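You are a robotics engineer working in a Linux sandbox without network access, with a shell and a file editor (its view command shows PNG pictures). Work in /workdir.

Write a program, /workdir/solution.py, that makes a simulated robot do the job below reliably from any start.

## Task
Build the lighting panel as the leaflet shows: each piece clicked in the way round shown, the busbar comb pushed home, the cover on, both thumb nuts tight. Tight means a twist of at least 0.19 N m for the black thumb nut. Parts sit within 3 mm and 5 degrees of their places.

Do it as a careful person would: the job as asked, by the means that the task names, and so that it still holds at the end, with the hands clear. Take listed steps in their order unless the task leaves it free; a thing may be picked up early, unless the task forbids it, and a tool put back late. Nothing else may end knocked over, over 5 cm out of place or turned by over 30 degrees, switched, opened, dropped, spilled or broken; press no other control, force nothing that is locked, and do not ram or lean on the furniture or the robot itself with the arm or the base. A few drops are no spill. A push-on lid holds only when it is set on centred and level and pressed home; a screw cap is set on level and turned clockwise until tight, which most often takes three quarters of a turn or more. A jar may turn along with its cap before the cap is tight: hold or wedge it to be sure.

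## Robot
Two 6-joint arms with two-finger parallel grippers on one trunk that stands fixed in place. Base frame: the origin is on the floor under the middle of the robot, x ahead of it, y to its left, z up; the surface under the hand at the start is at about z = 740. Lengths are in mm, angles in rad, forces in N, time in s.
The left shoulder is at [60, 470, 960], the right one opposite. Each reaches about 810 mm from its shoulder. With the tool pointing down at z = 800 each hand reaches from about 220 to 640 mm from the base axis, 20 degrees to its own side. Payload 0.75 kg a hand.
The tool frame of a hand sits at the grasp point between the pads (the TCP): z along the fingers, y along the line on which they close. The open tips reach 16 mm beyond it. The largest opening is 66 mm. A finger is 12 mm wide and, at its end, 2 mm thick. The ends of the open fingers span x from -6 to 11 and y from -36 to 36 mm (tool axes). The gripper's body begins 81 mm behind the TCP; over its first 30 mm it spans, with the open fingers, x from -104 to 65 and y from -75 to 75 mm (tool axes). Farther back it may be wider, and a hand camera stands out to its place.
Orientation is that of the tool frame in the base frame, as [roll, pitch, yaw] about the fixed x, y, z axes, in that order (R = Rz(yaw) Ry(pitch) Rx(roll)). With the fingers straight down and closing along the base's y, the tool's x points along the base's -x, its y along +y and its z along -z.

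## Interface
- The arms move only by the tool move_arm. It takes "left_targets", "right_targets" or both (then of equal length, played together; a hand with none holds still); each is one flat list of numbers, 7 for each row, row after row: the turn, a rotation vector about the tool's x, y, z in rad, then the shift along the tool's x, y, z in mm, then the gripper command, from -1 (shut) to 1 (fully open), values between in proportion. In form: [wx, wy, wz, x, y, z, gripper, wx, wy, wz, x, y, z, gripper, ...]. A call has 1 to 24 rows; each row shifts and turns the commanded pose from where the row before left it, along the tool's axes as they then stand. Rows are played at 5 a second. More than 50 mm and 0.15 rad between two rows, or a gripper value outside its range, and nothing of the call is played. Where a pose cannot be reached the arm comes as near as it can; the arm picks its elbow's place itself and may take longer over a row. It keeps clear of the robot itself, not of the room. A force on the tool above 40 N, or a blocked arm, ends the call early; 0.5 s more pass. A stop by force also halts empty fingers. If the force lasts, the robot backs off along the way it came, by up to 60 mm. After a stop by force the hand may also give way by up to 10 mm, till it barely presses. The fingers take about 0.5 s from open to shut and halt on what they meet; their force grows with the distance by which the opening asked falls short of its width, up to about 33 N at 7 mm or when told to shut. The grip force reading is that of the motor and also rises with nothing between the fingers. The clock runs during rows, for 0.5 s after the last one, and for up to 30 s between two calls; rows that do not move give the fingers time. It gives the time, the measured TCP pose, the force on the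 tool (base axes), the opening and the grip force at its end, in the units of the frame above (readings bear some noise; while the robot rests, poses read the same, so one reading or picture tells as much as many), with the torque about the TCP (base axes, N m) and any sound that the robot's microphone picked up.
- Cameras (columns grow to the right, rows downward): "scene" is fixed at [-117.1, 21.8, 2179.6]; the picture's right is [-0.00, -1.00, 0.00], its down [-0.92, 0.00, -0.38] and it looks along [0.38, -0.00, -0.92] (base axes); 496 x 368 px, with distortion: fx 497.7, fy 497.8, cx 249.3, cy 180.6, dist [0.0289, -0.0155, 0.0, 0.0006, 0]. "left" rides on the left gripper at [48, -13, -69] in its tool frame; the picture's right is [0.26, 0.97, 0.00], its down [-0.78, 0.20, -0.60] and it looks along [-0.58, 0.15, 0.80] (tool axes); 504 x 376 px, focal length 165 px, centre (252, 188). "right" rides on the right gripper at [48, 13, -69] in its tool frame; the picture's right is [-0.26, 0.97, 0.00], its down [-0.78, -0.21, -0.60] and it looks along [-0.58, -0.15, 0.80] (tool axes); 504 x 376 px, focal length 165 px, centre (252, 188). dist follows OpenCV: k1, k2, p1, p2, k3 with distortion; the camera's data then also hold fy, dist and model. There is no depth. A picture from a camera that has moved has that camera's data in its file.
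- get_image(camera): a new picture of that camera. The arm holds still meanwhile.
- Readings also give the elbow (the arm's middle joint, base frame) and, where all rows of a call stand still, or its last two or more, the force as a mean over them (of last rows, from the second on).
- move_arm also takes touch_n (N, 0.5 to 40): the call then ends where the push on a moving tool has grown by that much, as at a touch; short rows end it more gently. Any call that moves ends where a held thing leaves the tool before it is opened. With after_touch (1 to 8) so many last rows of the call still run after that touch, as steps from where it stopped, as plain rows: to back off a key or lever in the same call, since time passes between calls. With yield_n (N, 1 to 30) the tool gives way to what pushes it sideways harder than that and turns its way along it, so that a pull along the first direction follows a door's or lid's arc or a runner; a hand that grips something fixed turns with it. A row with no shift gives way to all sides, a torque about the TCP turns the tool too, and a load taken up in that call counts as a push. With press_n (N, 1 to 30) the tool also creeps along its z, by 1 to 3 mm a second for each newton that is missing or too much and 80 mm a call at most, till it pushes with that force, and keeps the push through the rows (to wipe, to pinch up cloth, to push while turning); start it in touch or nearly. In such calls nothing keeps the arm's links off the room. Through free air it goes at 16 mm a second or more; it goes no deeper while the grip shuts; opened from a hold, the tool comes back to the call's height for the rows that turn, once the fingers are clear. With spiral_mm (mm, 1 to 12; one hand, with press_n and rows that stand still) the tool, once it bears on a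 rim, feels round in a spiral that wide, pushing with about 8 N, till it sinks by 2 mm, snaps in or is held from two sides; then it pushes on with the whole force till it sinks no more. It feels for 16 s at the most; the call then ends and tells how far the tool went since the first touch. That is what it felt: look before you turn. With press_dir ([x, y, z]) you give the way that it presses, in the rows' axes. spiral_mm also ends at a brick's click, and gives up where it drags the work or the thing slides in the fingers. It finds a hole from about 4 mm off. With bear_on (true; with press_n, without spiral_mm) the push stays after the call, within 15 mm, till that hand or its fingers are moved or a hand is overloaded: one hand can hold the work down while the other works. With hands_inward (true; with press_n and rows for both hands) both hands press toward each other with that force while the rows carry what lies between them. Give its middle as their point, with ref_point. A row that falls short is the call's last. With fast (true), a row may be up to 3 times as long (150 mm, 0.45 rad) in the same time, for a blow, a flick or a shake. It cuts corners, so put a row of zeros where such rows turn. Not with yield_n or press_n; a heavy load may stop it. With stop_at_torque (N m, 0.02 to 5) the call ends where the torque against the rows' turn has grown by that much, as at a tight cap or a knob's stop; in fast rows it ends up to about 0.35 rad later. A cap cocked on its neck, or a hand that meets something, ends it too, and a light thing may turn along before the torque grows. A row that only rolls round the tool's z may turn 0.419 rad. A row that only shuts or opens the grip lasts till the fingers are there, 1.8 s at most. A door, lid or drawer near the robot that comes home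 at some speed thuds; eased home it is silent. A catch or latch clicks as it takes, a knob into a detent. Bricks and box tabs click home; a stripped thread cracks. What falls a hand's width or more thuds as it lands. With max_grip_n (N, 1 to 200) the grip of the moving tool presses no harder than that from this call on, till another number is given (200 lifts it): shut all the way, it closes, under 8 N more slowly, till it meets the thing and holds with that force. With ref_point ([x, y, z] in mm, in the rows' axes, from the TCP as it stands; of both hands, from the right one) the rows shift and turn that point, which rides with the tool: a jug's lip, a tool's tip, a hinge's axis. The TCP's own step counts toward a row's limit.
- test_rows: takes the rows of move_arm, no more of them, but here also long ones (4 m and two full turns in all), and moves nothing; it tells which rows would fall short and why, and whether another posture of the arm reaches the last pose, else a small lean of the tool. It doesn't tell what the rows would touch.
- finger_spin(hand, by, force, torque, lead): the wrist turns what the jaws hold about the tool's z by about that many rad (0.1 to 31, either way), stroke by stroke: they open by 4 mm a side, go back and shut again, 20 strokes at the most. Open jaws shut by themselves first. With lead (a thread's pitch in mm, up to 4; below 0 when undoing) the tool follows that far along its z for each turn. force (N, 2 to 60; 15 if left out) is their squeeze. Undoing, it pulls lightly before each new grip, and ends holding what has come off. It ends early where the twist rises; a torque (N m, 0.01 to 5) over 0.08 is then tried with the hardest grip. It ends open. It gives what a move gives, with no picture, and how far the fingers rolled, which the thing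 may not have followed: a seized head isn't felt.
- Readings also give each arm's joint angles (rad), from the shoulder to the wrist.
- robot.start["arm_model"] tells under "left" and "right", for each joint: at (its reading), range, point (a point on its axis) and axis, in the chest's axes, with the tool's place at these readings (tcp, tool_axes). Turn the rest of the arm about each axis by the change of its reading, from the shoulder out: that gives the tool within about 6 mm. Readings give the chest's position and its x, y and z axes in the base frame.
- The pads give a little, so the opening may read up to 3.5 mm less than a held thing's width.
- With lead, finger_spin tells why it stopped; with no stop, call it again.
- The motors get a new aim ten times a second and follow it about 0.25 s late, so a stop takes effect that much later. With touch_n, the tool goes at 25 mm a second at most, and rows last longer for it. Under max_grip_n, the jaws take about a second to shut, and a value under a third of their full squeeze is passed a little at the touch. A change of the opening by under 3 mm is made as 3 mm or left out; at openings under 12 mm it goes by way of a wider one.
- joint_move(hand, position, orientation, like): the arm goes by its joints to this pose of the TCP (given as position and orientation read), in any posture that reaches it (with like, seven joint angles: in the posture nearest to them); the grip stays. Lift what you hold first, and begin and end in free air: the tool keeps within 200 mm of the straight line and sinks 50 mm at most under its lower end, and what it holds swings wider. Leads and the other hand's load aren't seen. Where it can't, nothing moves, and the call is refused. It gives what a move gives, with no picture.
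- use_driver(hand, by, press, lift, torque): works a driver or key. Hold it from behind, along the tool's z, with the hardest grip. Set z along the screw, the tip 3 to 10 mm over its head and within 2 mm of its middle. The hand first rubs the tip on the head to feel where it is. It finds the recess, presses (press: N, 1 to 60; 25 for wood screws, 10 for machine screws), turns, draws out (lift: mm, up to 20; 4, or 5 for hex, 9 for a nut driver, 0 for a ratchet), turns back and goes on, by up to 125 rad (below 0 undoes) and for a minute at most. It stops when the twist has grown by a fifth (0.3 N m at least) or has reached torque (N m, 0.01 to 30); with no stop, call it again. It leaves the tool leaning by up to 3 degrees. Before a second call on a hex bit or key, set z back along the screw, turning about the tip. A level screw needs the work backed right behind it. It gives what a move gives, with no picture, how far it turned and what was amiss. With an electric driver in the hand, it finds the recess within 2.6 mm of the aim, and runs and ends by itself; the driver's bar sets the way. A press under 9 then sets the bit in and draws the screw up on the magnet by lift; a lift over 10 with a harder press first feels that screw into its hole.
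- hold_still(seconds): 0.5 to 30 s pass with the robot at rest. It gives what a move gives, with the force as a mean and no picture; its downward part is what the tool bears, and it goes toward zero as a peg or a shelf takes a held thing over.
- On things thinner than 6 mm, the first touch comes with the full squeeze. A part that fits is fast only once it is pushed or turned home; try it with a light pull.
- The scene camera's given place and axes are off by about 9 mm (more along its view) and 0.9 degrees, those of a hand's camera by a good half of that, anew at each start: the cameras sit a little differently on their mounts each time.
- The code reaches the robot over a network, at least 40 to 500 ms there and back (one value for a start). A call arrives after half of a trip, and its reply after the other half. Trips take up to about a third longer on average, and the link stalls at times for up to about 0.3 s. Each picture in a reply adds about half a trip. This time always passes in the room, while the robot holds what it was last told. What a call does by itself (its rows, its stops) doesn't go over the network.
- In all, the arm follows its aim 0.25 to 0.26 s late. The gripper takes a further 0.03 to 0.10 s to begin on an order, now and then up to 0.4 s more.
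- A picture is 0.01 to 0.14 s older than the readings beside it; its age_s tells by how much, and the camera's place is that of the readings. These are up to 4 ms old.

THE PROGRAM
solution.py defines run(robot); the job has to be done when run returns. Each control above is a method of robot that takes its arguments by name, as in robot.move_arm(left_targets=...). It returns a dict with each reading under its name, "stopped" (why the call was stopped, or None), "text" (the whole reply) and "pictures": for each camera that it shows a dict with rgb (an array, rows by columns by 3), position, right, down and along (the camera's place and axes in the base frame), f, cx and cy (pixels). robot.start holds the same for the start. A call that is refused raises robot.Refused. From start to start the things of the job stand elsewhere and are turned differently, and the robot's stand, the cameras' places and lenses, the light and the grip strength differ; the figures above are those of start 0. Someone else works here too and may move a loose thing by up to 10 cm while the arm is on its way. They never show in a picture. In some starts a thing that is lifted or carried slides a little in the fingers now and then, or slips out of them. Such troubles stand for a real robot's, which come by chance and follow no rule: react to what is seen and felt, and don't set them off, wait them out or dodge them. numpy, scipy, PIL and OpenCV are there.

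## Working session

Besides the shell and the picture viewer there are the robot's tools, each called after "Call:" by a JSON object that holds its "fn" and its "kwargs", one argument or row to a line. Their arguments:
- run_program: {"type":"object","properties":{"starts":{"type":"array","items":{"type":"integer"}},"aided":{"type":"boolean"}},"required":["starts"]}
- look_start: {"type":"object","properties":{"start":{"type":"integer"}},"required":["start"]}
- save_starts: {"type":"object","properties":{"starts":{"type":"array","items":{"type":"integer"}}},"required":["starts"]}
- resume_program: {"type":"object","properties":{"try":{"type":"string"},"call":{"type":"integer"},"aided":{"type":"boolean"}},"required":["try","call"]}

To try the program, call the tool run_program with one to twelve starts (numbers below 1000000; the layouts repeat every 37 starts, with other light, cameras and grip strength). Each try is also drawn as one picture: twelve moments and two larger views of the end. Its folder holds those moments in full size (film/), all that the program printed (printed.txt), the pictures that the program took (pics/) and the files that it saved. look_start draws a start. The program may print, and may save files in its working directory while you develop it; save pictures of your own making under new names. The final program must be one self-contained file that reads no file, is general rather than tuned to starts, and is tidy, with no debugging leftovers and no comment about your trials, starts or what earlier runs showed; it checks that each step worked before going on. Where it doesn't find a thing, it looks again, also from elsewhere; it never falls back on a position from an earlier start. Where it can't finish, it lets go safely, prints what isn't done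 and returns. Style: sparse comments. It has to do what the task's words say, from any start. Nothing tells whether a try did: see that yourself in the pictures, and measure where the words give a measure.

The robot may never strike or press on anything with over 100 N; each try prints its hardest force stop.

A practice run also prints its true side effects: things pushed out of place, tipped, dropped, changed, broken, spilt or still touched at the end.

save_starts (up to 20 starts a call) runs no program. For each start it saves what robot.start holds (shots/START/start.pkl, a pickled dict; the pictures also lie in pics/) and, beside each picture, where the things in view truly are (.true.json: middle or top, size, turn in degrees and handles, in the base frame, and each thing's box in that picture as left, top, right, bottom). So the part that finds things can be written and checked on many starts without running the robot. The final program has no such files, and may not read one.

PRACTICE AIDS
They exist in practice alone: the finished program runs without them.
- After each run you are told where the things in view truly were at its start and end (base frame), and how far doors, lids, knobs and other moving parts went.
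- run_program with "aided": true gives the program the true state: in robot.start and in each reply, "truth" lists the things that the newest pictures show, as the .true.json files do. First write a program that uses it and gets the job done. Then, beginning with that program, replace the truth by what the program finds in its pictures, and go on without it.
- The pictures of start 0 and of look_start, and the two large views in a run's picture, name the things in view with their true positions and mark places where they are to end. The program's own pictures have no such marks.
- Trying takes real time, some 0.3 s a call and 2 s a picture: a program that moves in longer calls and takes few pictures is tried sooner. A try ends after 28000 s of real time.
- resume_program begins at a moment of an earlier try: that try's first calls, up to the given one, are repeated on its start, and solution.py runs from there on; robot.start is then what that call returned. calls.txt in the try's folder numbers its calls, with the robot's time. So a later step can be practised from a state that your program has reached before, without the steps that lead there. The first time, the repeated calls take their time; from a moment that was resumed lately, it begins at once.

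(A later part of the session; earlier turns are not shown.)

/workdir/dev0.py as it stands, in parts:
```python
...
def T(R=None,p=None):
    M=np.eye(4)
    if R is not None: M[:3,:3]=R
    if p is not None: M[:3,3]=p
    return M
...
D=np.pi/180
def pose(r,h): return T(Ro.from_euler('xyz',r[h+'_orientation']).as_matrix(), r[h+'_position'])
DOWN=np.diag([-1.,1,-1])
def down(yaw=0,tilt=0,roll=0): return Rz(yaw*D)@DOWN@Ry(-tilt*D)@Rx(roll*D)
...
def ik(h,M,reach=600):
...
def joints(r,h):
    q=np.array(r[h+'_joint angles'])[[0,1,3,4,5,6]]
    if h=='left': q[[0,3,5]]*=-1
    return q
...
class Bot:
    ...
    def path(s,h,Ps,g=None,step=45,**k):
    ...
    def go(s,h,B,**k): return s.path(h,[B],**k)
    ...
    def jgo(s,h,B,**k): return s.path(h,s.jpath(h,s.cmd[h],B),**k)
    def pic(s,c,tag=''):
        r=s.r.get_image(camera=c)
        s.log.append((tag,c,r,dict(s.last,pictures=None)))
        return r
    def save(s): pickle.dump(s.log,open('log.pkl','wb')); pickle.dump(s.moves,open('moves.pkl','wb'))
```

Call:
{"fn": "run_program", "kwargs": {
  "starts": [0],
  "aided": true
}}

```text
start 0: the program ran to its end; ended at 286 s after 138 calls; force stops 0; side effects: none; picture: runs/005_start0/film.png
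truly, at the start (base frame, mm): busbar comb middle [332.0, 77.0, 748.0], turned 89.0 degrees; white panel cover middle [408.0, 410.0, 766.0], turned -91.0 degrees; blue neutral bar middle [574.0, 322.0, 748.0], turned -150.0 degrees; green earth bar middle [698.0, 419.0, 748.0], turned -154.0 degrees; red main switch middle [504.0, -431.0, 758.0], turned 16.0 degrees; black earth leakage trip middle [407.0, -116.0, 758.0], turned -13.0 degrees; green breaker middle [367.0, -265.0, 778.0], turned -91.0 degrees; green breaker middle [597.0, -148.0, 778.0], turned -80.0 degrees; yellow breaker middle [398.0, -327.0, 778.0], turned -68.0 degrees; blue breaker middle [334.0, -210.0, 778.0], turned -81.0 degrees; blue breaker middle [521.0, -268.0, 778.0], turned -107.0 degrees; grey time switch middle [634.0, -293.0, 758.0], turned -170.0 degrees; white blanking piece middle [320.0, -61.0, 749.0], turned -166.0 degrees; black end stop middle [636.0, -68.0, 745.0], turned -52.0 degrees; black thumb nut middle [766.0, -360.0, 748.0], turned 75.0 degrees; black thumb nut middle [555.0, -335.0, 748.0], turned 175.0 degrees
truly, at the end (base frame, mm): busbar comb middle [332.0, 77.0, 748.0], turned 89.0 degrees; white panel cover middle [408.0, 410.0, 766.0], turned -91.0 degrees; blue neutral bar middle [574.0, 322.0, 748.0], turned -150.0 degrees; green earth bar middle [698.0, 419.0, 748.0], turned -154.0 degrees; red main switch middle [504.0, -431.0, 758.0], turned 16.0 degrees; black earth leakage trip middle [407.0, -116.0, 758.0], turned -13.0 degrees; green breaker middle [367.0, -265.0, 778.0], turned -91.0 degrees; green breaker middle [597.0, -148.0, 778.0], turned -80.0 degrees; yellow breaker middle [398.0, -327.0, 778.0], turned -68.0 degrees; blue breaker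 middle [334.0, -210.0, 778.0], turned -81.0 degrees; blue breaker middle [521.0, -268.0, 778.0], turned -107.0 degrees; grey time switch middle [634.0, -293.0, 758.0], turned -170.0 degrees; white blanking piece middle [320.0, -61.0, 749.0], turned -166.0 degrees; black end stop middle [636.0, -68.0, 745.0], turned -52.0 degrees; black thumb nut middle [766.0, -360.0, 748.0], turned 75.0 degrees; black thumb nut middle [555.0, -335.0, 748.0], turned 175.0 degrees
skip [680, -30, 990]
skip [670, -30, 900]
skip base 0 0 [476. -53. 874.]
skip time 0 0 [ 635. -306.  863.]
skip time 90 15 [ 647. -319.  860.]
skip time 160 10 [ 654. -287.  862.]
skip blank 30 30 [288. -94. 833.]
skip stop 0 0 [640. -81. 840.]
skip stop 90 15 [649. -89. 838.]
skip stop -70 15 [617. -53. 838.]
skip stop 160 10 [652. -60. 839.]
skip stop 30 30 [ 604. -101.  829.]
skip nut 0 0 [ 562. -348.  834.]
skip nut 90 15 [ 568. -351.  832.]
skip nut -70 15 [ 537. -325.  832.]
skip nut 160 10 [ 567. -326.  833.]
skip nut 30 30 [ 529. -365.  825.]
53 99.54035997390747
```

```bash
cd /workdir; cat > tools/mont.py <<'E'
import sys,pickle,cv2,numpy as np
# mont.py run out cols scale idx...   (log.pkl of dev0)
L=pickle.load(open(sys.argv[1]+'/log.pkl','rb')); cols=int(sys.argv[3]); s=float(sys.argv[4])
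ims=[]
for i in map(int,sys.argv[5:]):
    t,c,r,_=L[i]; im=r['pictures'][c]['rgb'][:,:,::-1]
    im=cv2.resize(im,None,fx=s,fy=s,interpolation=cv2.INTER_CUBIC)
    if os.environ.get('R') if (os:=__import__('os')) else 0: im=im[::-1,::-1].copy()
    cv2.putText(im,f'{i} {t}',(5,20),0,0.7,(0,255,255),2); ims.append(im)
while len(ims)%cols: ims.append(ims[0]*0)
cv2.imwrite(sys.argv[2],np.vstack([np.hstack(ims[k:k+cols]) for k in range(0,len(ims),cols)]))
E
python3 -c "
import pickle
L=pickle.load(open('runs/005_start0/log.pkl','rb')); print([(i,l[0]) for i,l in enumerate(L)])"
R=1 python3 tools/mont.py runs/005_start0 v/a.png 2 2 1 2 3 4;  R=1 python3 tools/mont.py runs/005_start0 v/b.png 2 2 5 6 9 12
```

```text
[(0, ''), (1, 'leaf'), (2, 'leaf'), (3, 'leaf'), (4, 'leaf'), (5, 'base'), (6, 'base'), (7, 'base'), (8, 'base'), (9, 'base'), (10, 'base'), (11, 'base'), (12, 'base'), (13, 'base'), (14, 'comb'), (15, 'comb'), (16, 'comb'), (17, 'comb'), (18, 'comb'), (19, 'bar'), (20, 'bar'), (21, 'bar'), (22, 'bar'), (23, 'bar'), (24, 'cover'), (25, 'cover'), (26, 'cover'), (27, 'cover'), (28, 'cover'), (29, 'base'), (30, 'base'), (31, 'base'), (32, 'main'), (33, 'main'), (34, 'main'), (35, 'main'), (36, 'main'), (37, 'trip'), (38, 'trip'), (39, 'trip'), (40, 'trip'), (41, 'trip'), (42, 'breaker'), (43, 'breaker'), (44, 'breaker'), (45, 'breaker'), (46, 'breaker'), (47, 'time'), (48, 'time'), (49, 'blank'), (50, 'blank'), (51, 'blank'), (52, 'blank')]
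```

View /workdir/v/a.png

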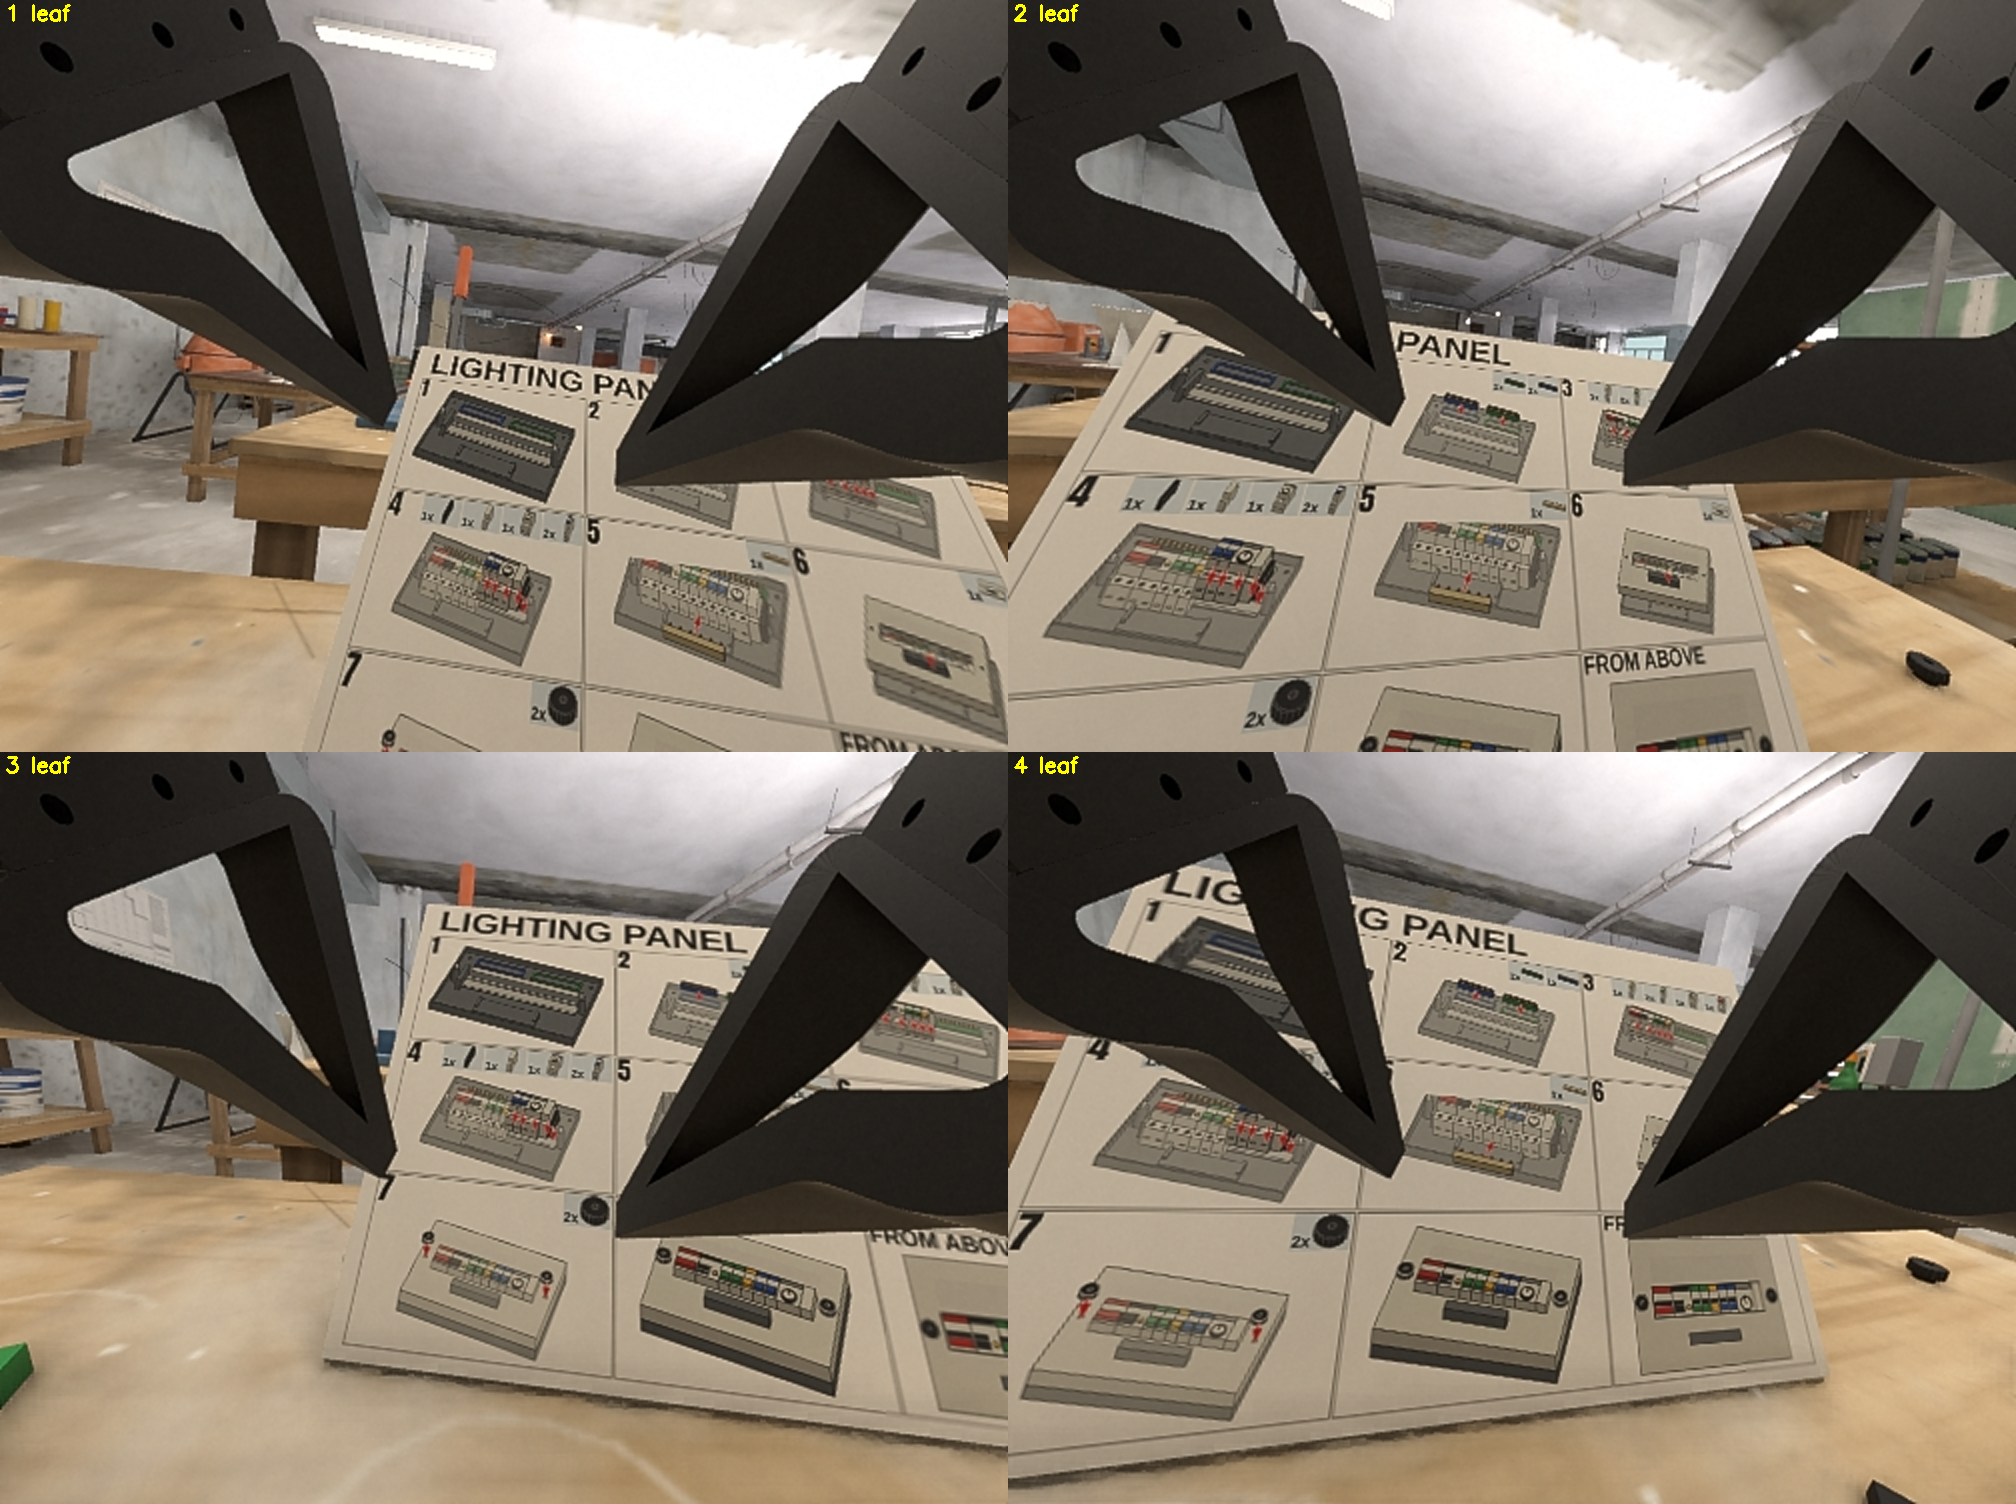

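View /workdir/v/b.png

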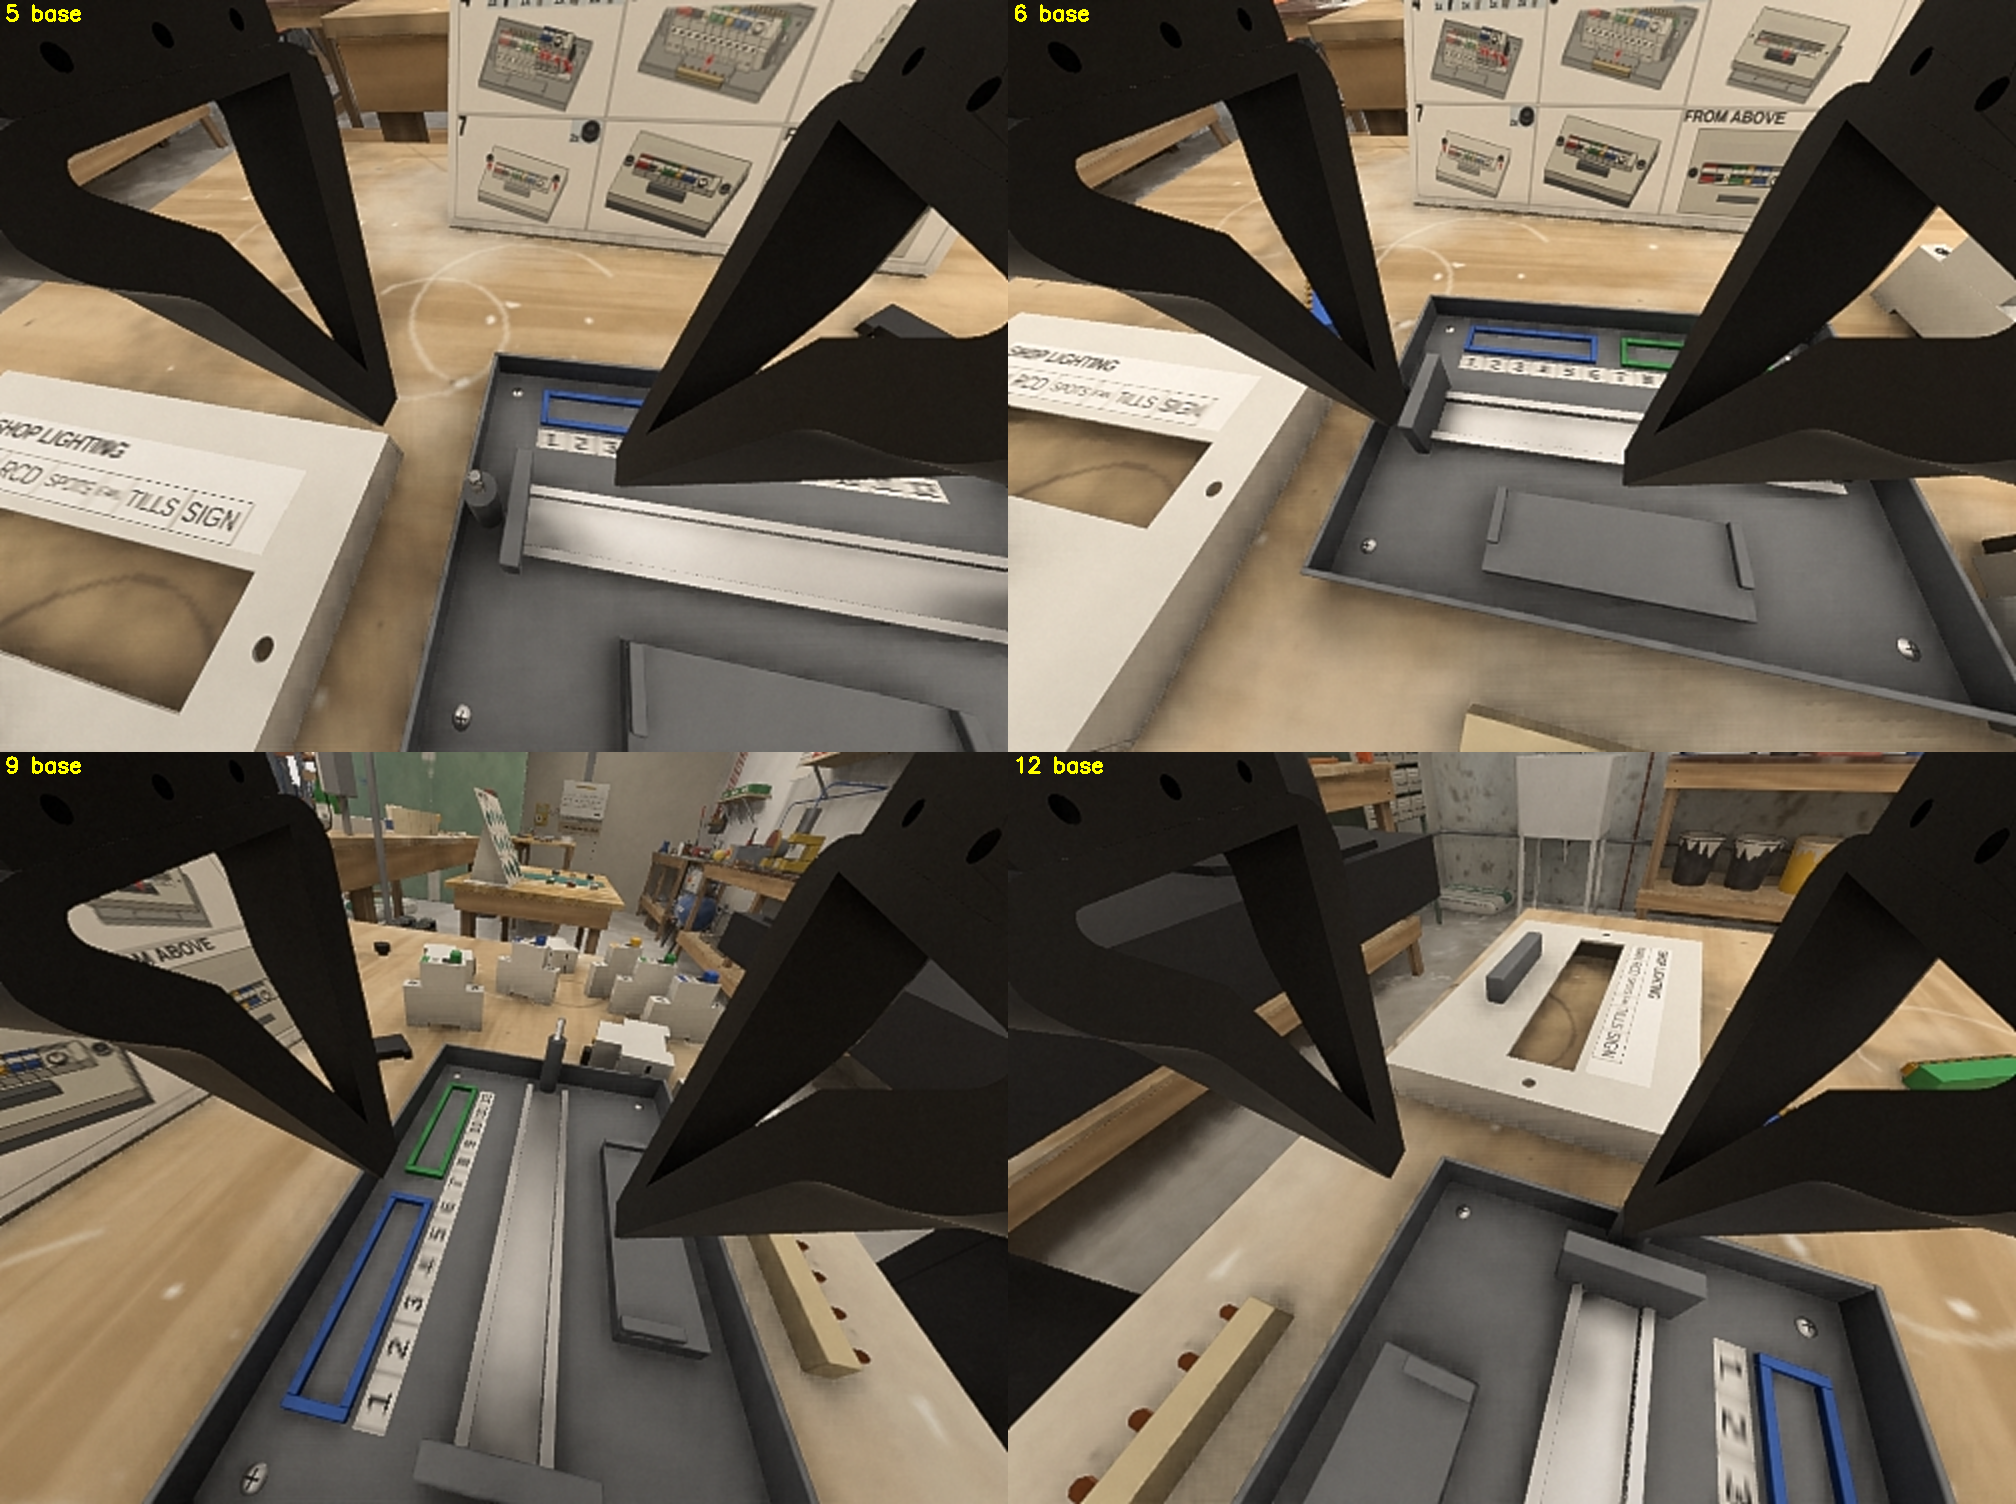

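```bash
cd /workdir; cat > tools/crop.py <<'E'
import sys,pickle,cv2,numpy as np
# crop.py run out cols scale size name idx... : crops round the true box
L=pickle.load(open(sys.argv[1]+'/log.pkl','rb')); cols=int(sys.argv[3]); s=float(sys.argv[4]); n=int(sys.argv[5])
key={'main':'main','trip':'trip','time':'time','blank':'blank','stop':'stop','nut':'nut','comb':'comb','bar':'neutral','breaker':'blue breaker','cover':'cover'}
ims=[]
for i in map(int,sys.argv[6:]):
    t,c,r,_=L[i]; im=r['pictures'][c]['rgb'][:,:,::-1]
    th=r['truth']; th=th['things'] if isinstance(th,dict) else th
    p=r['pictures'][c]; best=None
    for q in th:
        if key[t] in q['name']:
            d=np.array(q['centre'])-p['position']; z=d@p['along']
            if z>0 and (best is None or d@d<best[0]): best=(d@d,252+165.2*(d@p['right'])/z,188+165.2*(d@p['down'])/z)
    x0=int(np.clip(best[1]-n/2,0,504-n)); y0=int(np.clip(best[2]-n/2,0,376-n))
    im=cv2.resize(im[y0:y0+n,x0:x0+n],None,fx=s,fy=s,interpolation=cv2.INTER_CUBIC)
    cv2.putText(im,f'{i} {t} {x0},{y0}',(5,20),0,0.7,(0,255,255),2); ims.append(im)
while len(ims)%cols: ims.append(ims[0]*0)
cv2.imwrite(sys.argv[2],np.vstack([np.hstack(ims[k:k+cols]) for k in range(0,len(ims),cols)]))
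E
python3 tools/crop.py runs/005_start0 v/a.png 5 2 200 14 15 16 17 18 19 20 21 22 23; python3 tools/crop.py runs/005_start0 v/b.png 5 2 200 32 33 34 35 36 37 38 39 40 41 42 43 44 45 46 47 48 49 50 52
```

```text
(no output)
```

View /workdir/v/a.png

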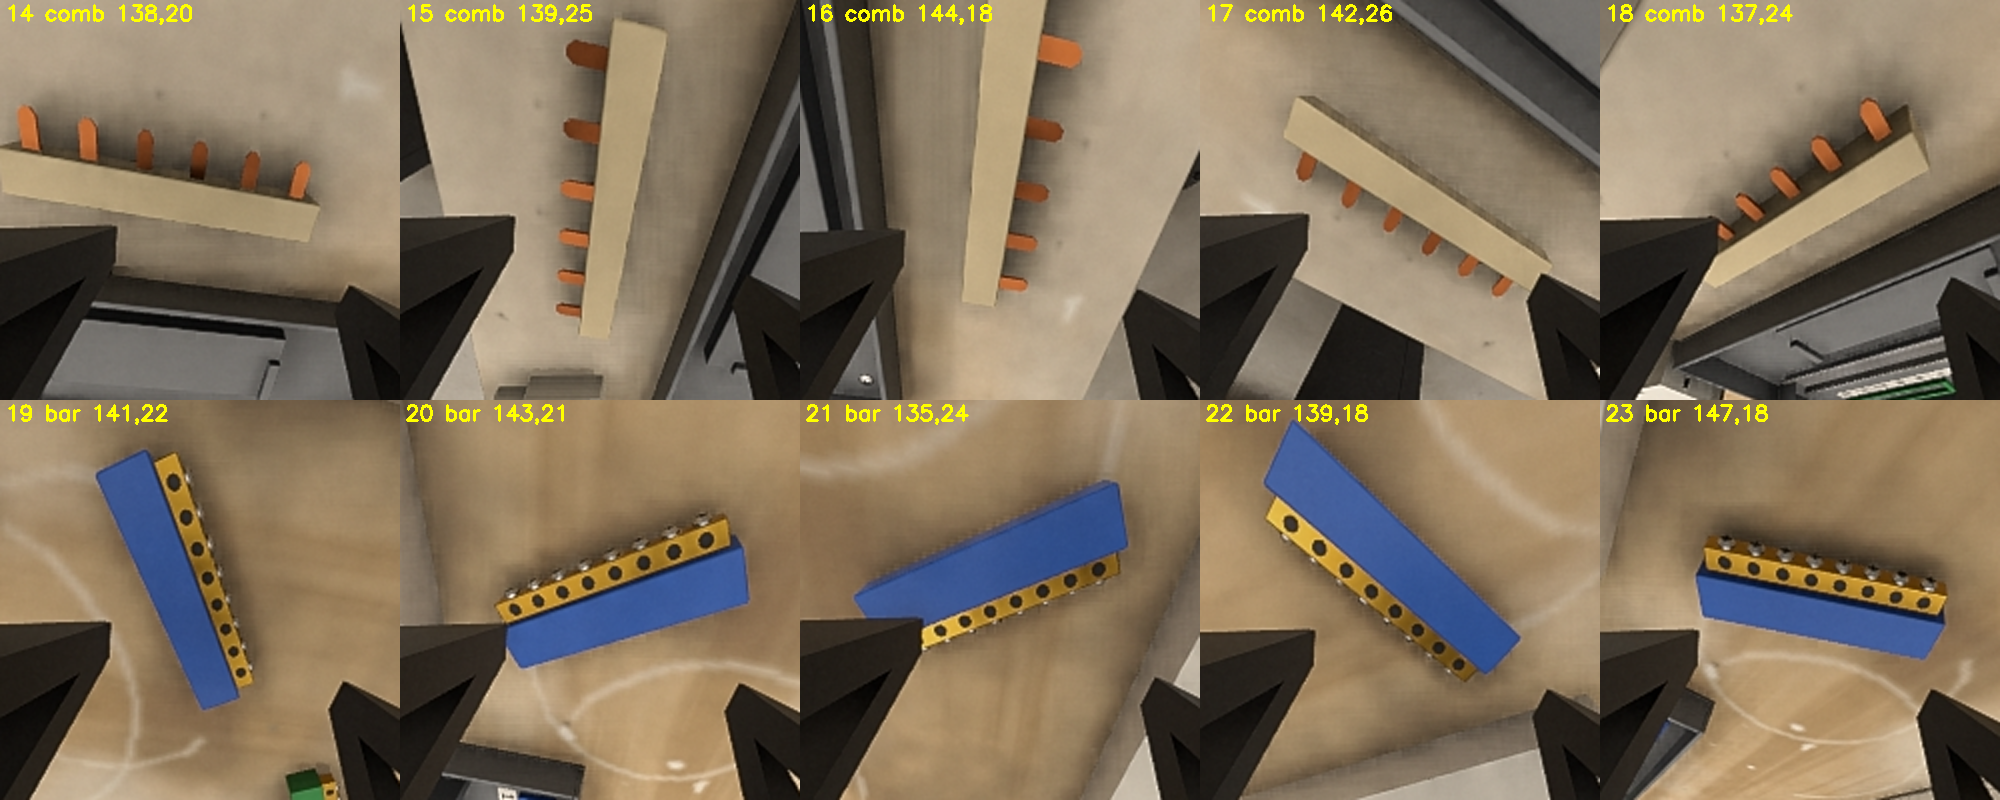

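View /workdir/v/b.png

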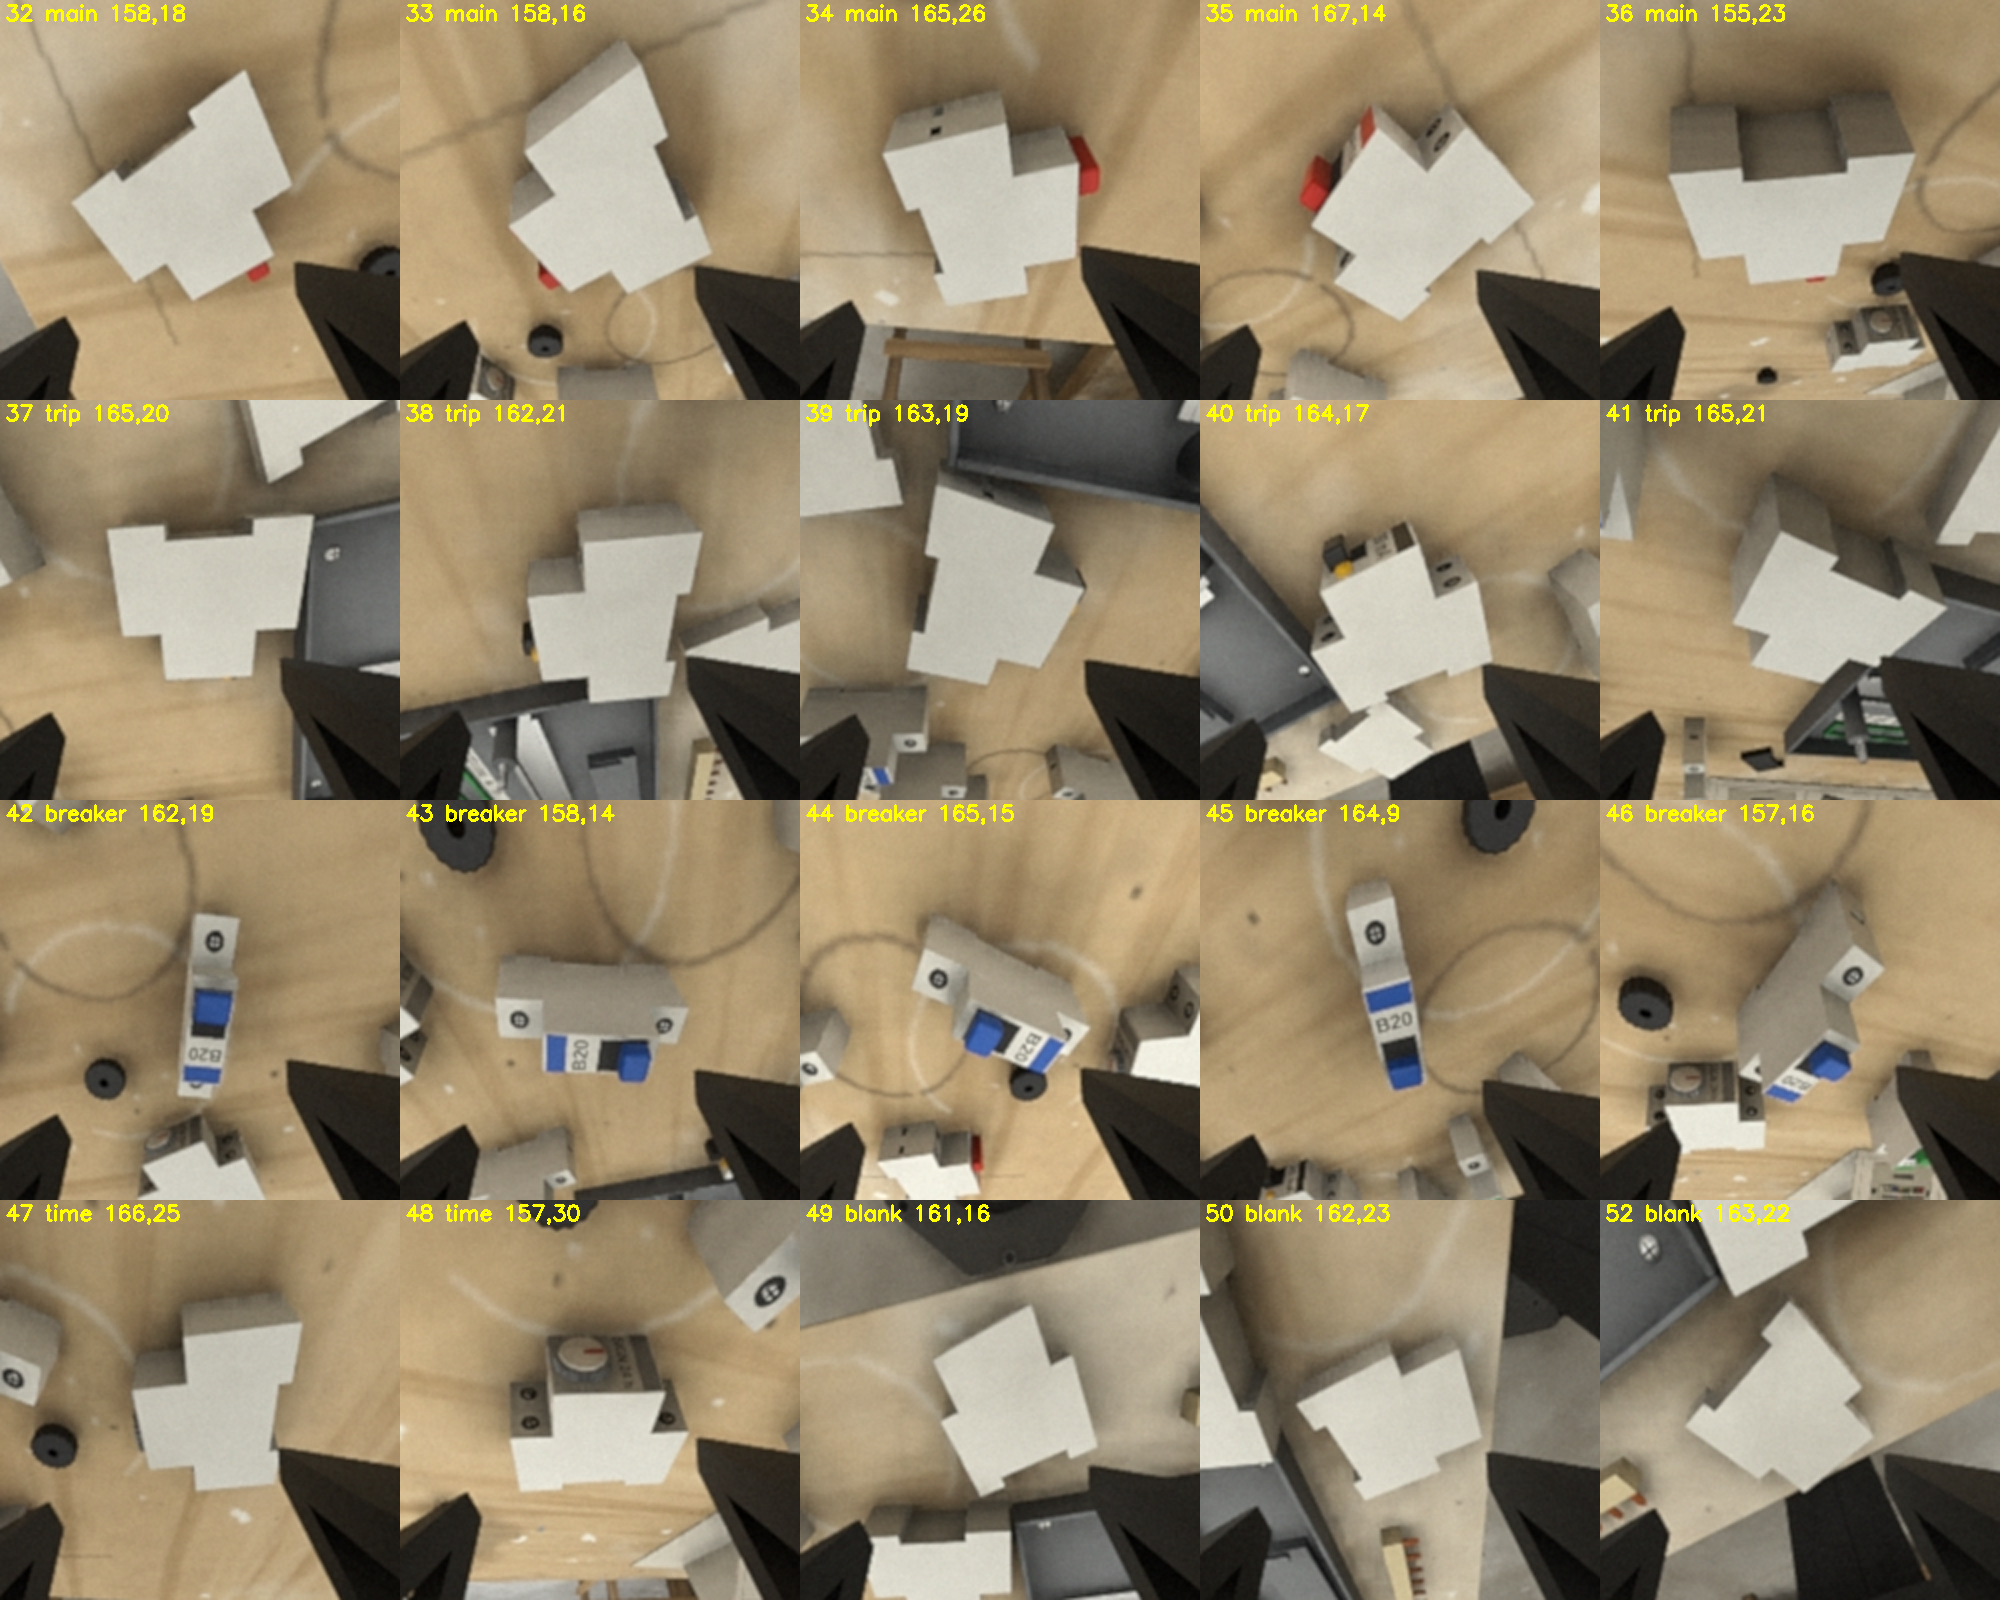

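```bash
cd /workdir; python3 - <<'E'
import pickle,cv2,numpy as np
out=[]
for h in('left','right'):
    ims=np.array([pickle.load(open(f'shots/{s}/start.pkl','rb'))['pictures'][h]['rgb'] for s in range(37)])
    out.append(np.hstack([ims.mean(0).astype(np.uint8)[:,:,::-1],cv2.cvtColor((255*(ims.max(3)<55).mean(0)).astype(np.uint8),cv2.COLOR_GRAY2BGR)]))
cv2.imwrite('v/a.png',cv2.resize(np.vstack(out),None,fx=1.6,fy=1.6))
for s in range(0,37,4):
    d=pickle.load(open(f'shots/{s}/start.pkl','rb'))
    print([ (d['pictures'][h]['f'],d['pictures'][h]['cx'],d['pictures'][h].get('dist'),d[h+'_width']) for h in('left','right')])
E
```

```text
[(165.2, 252.0, None, 66.0), (165.2, 252.0, None, 66.0)]
[(165.2, 252.0, None, 65.9), (165.2, 252.0, None, 65.9)]
[(165.2, 252.0, None, 66.0), (165.2, 252.0, None, 66.0)]
[(165.2, 252.0, None, 65.9), (165.2, 252.0, None, 65.9)]
[(165.2, 252.0, None, 66.0), (165.2, 252.0, None, 66.0)]
[(165.2, 252.0, None, 66.0), (165.2, 252.0, None, 66.0)]
[(165.2, 252.0, None, 65.9), (165.2, 252.0, None, 65.9)]
[(165.2, 252.0, None, 66.0), (165.2, 252.0, None, 66.0)]
[(165.2, 252.0, None, 66.0), (165.2, 252.0, None, 66.0)]
[(165.2, 252.0, None, 66.0), (165.2, 252.0, None, 66.0)]
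```

View /workdir/v/a.png

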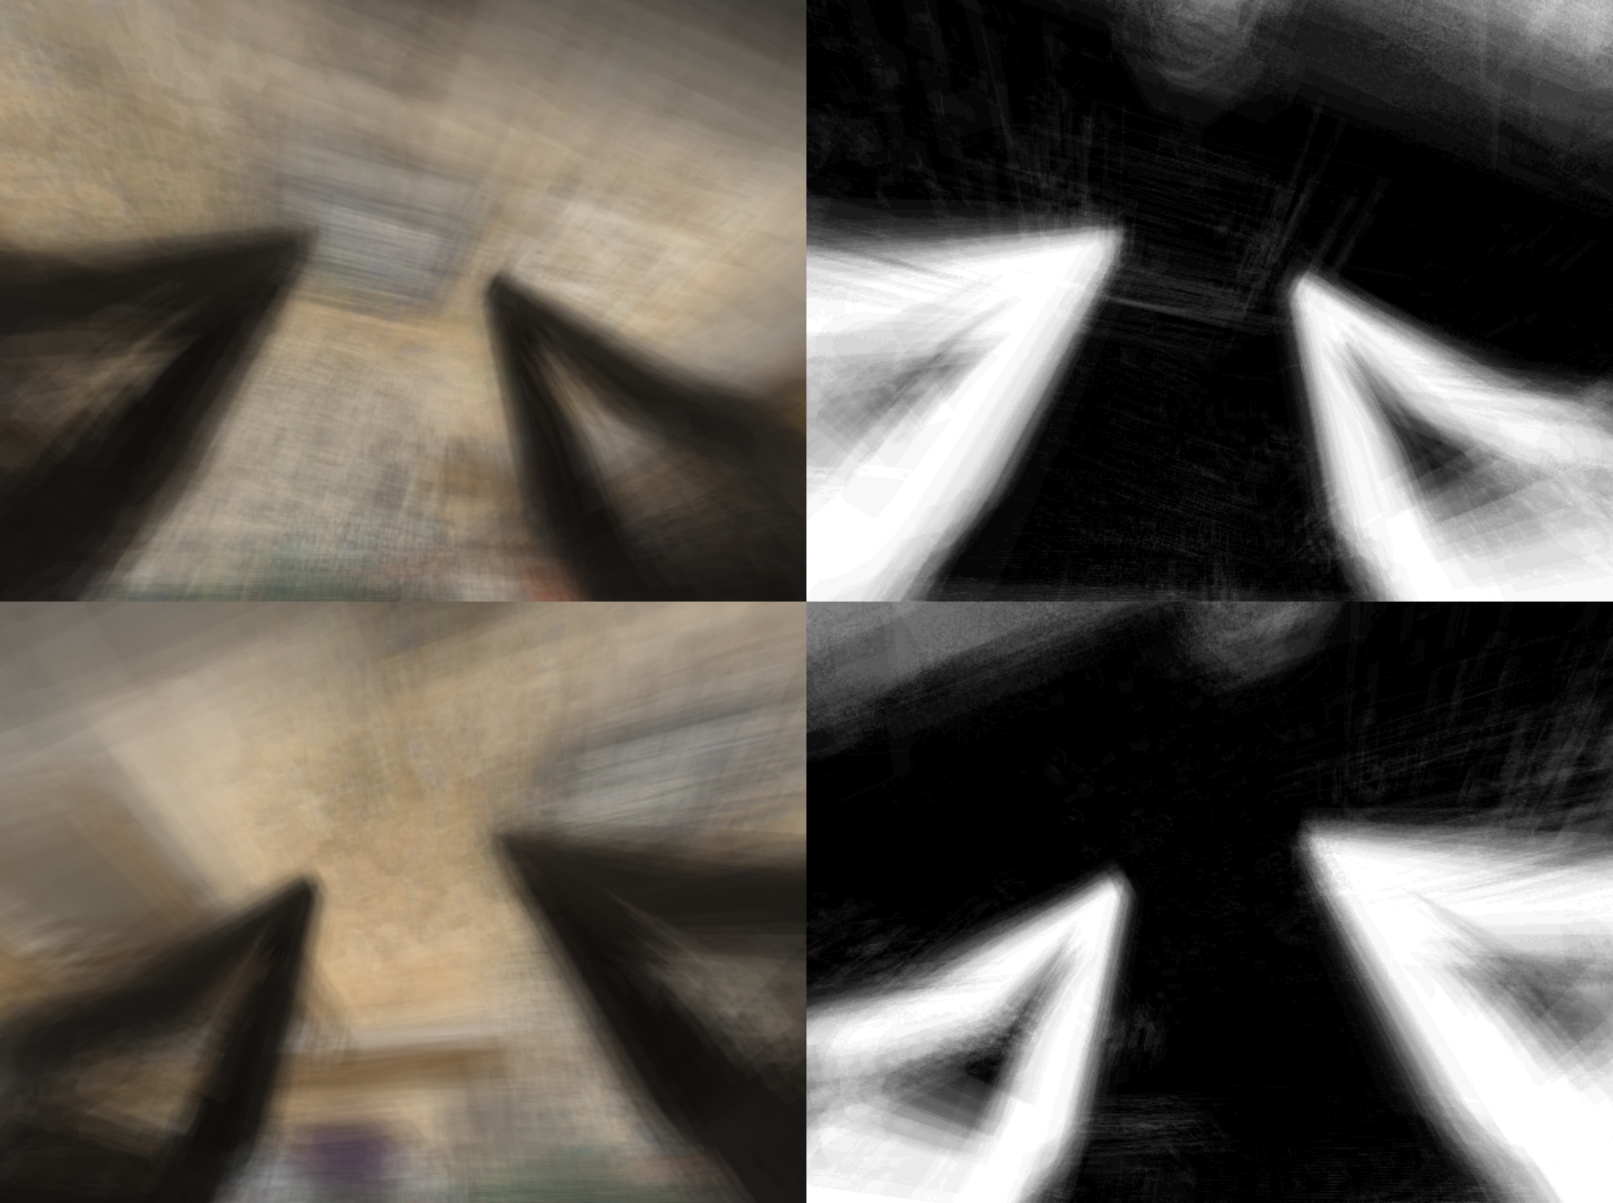

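```bash
cd /workdir
cat > solution.py <<'E'
import sys; sys.path.insert(0,'/workdir')
from dev0 import *
def run(robot):
    b=Bot(robot); t0=time.time()
    for h,s in(('left',1),('right',-1)):
        for k,P in enumerate([T(down(0,90),[450,s*470,1250]),T(down(0,-25),[480,s*400,920]),T(down(s*40,-25),[520,s*300,900])]):
            b.jgo(h,P)
            for g in (1,0.5,0,-0.5,-1):
                b.go(h,P,g=g); b.last=robot.hold_still(seconds=0.5); b.pic(h,f'{k}')
            b.go(h,P,g=1)
        b.jgo(h,T(down(0),[250,s*620,1100]))
    b.save(); print(len(b.log),time.time()-t0)
E
python3 - <<'E'
import sys; sys.path.insert(0,'/workdir')
from dev0 import *
np.set_printoptions(precision=2,suppress=True,linewidth=170)
M=pickle.load(open('runs/005_start0/moves.pkl','rb'))
for h,Ps,r in M[2:30]:
    q=ik(h,Ps[-1],605); q0=ik(h,Ps[-2],605); qm=joints(r,h)
    print(h[0],(q/D).round(),'dir',np.sign(q-q0).astype(int),'err',(qm-q)/D,np.array(r[h+'_position'])-Ps[-1][:3,3])
E
```

```text
l [-27.   5.  95.  -0.  80. -27.] dir [-1  1 -1 -1 -1 -1] err [ 0.38 -0.79  1.15 -0.69 -0.05  0.78] [-4.9  2.2 -0.2]
l [-24.  35.  66.  26.  27. -32.] dir [ 1  1 -1  1 -1 -1] err [-0.12  0.13 -0.18 -1.98  1.01  1.02] [-3.  -2.3 -3.3]
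l [-31.  48.  44.   9.  33. -11.] dir [-1  1 -1 -1  1  1] err [ 0.13  0.38 -0.43 -0.35  0.72  0.04] [ 0.1  0.7 -3. ]
l [-24.  44.  64.  20.  29. -27.] dir [ 1 -1  1  1 -1 -1] err [-0.08  2.25 -1.43 -1.18  0.73  0.79] [  0.2  -3.1 -18. ]
l [-31.  58.  37.   6.  40.  -9.] dir [-1  1 -1 -1  1  1] err [-0.11  0.42 -0.66 -0.27  0.99 -0.52] [-2.3 -1.5 -3.3]
l [-24.  15.  91.  -0.  74. -24.] dir [ 1 -1  1 -1  1 -1] err [ 0.06  0.54 -0.02 -0.57 -0.61  0.98] [ 1.5 -2.3 -4.2]
l [-34.  36.  74.   0.  70. -34.] dir [-1  1 -1  1 -1 -1] err [ 0.1  -0.5   0.72 -0.52  0.09  0.73] [-3.52  1.4   0.37]
l [-45.  36.  74.   0.  70. -45.] dir [-1 -1  1  1 -1 -1] err [ 0.05  0.21 -0.52 -0.29  0.57  0.74] [ 0.18 -0.8   0.77]
l [-33.  34.  79.   1.  51.  -3.] dir [ 1 -1  1  1 -1  1] err [-0.2   1.32 -0.76 -0.41  0.69 -0.61] [-2.15 -2.25 -9.22]
l [-32.  30.  89.  -9.  48.  33.] dir [ 1 -1  1 -1 -1  1] err [-0.37  1.09 -0.46 -0.31  0.13 -0.08] [-1.97 -3.62 -7.26]
l [-34.  41.  69. -14.  62.  62.] dir [-1  1 -1 -1  1  1] err [ 0.47 -0.49  0.58 -0.32  0.12  0.08] [-0.3   3.62  1.34]
l [-39.  26.  79.  -1.  65.   6.] dir [-1 -1  1  1  1 -1] err [ 0.26  1.27 -0.95 -0.49  0.31  0.77] [ 2.71 -0.99 -6.02]
l [-35.  37.  76.   0.  67. -80.] dir [ 1  1 -1  1  1 -1] err [-0.28 -0.47  0.03 -0.57  0.23  0.66] [-2.64 -2.92  3.49]
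l [ -39.   31.   86.   -0.   62. -139.] dir [-1 -1  1  1 -1 -1] err [ 0.24  0.95 -0.5  -0.52  0.2   0.83] [ 0.5   0.22 -5.71]
l [-45.  39.  73.   0.  68. 105.] dir [-1  1 -1  1  1  1] err [ 0.44 -0.14 -0.18 -0.11  0.4   0.04] [1.56 2.66 1.89]
l [-48.  17.  89.   0.  74. -48.] dir [-1 -1  1  1  1 -1] err [ 0.43  0.85 -0.56 -0.29  0.02  0.89] [ 3.8 -0.4 -3.5]
l [-53.  36.  87.  -0.  57. -53.] dir [-1  1 -1 -1 -1 -1] err [-0.11 -0.25 -0.   -0.17  0.45  0.29] [-1.65 -0.2   1.83]
l [-52.  34.  91.  -8.  47.  43.] dir [ 1 -1  1 -1 -1  1] err [-0.25  1.23 -0.91  0.22  0.47 -0.4 ] [-1.1  -1.39 -6.2 ]
l [ -56.   33.   92.   -0.   55. -146.] dir [-1 -1  1  1  1 -1] err [ 0.45  0.73 -0.39 -0.17  0.02  0.84] [ 2.8   1.65 -4.67]
l [-57.  38.  84.  -0.  59. 103.] dir [-1  1 -1 -1  1  1] err [ 0.32 -0.41  0.17  0.29  0.37 -0.39] [2.24 2.83 2.63]
l [-56.  23. 114.  15.  19. -24.] dir [ 1 -1  1  1 -1 -1] err [-0.18  0.72 -0.58  0.23  0.24  0.54] [-0.04 -1.54 -3.8 ]
l [-24.  15.  91.   0.  74. -24.] dir [ 1 -1 -1 -1  1  1] err [ 0.18  1.06  0.56 -0.52 -0.44  1.04] [ -1.3   0.8 -10.7]
l [-14.  48.  63.  -0.  70. -14.] dir [ 1  1 -1 -1 -1  1] err [ 0.02  0.34 -0.59 -0.69  0.85  0.31] [-1.37 -2.6  -0.43]
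l [-12.  47.  64. -11.  67.  82.] dir [ 1 -1  1 -1 -1  1] err [-0.35  1.28 -0.61 -0.65  0.37 -0.2 ] [-2.2  -5.31 -8.47]
l [ -15.   43.   72.    0.   65. -105.] dir [-1 -1  1  1 -1 -1] err [ 0.2   1.47 -0.56 -1.2   0.21  0.82] [ -1.9   -1.07 -10.33]
l [ -16.   36.   87.   -3.   48. -164.] dir [-1 -1  1 -1 -1 -1] err [ 0.21  1.35 -0.63 -1.02  0.53  0.9 ] [-1.41 -0.49 -8.58]
l [ -6.  37.  87. -29.  44.  73.] dir [ 1  1 -1 -1 -1  1] err [-0.4  -0.11  0.04 -0.9   0.58  0.16] [-2.39 -6.21  1.7 ]
l [-10.  10.  98.   0.  72. -10.] dir [-1 -1  1  1  1 -1] err [ 0.66  1.1  -0.46 -1.2  -0.04  1.35] [ 2.3  0.5 -5.1]
```

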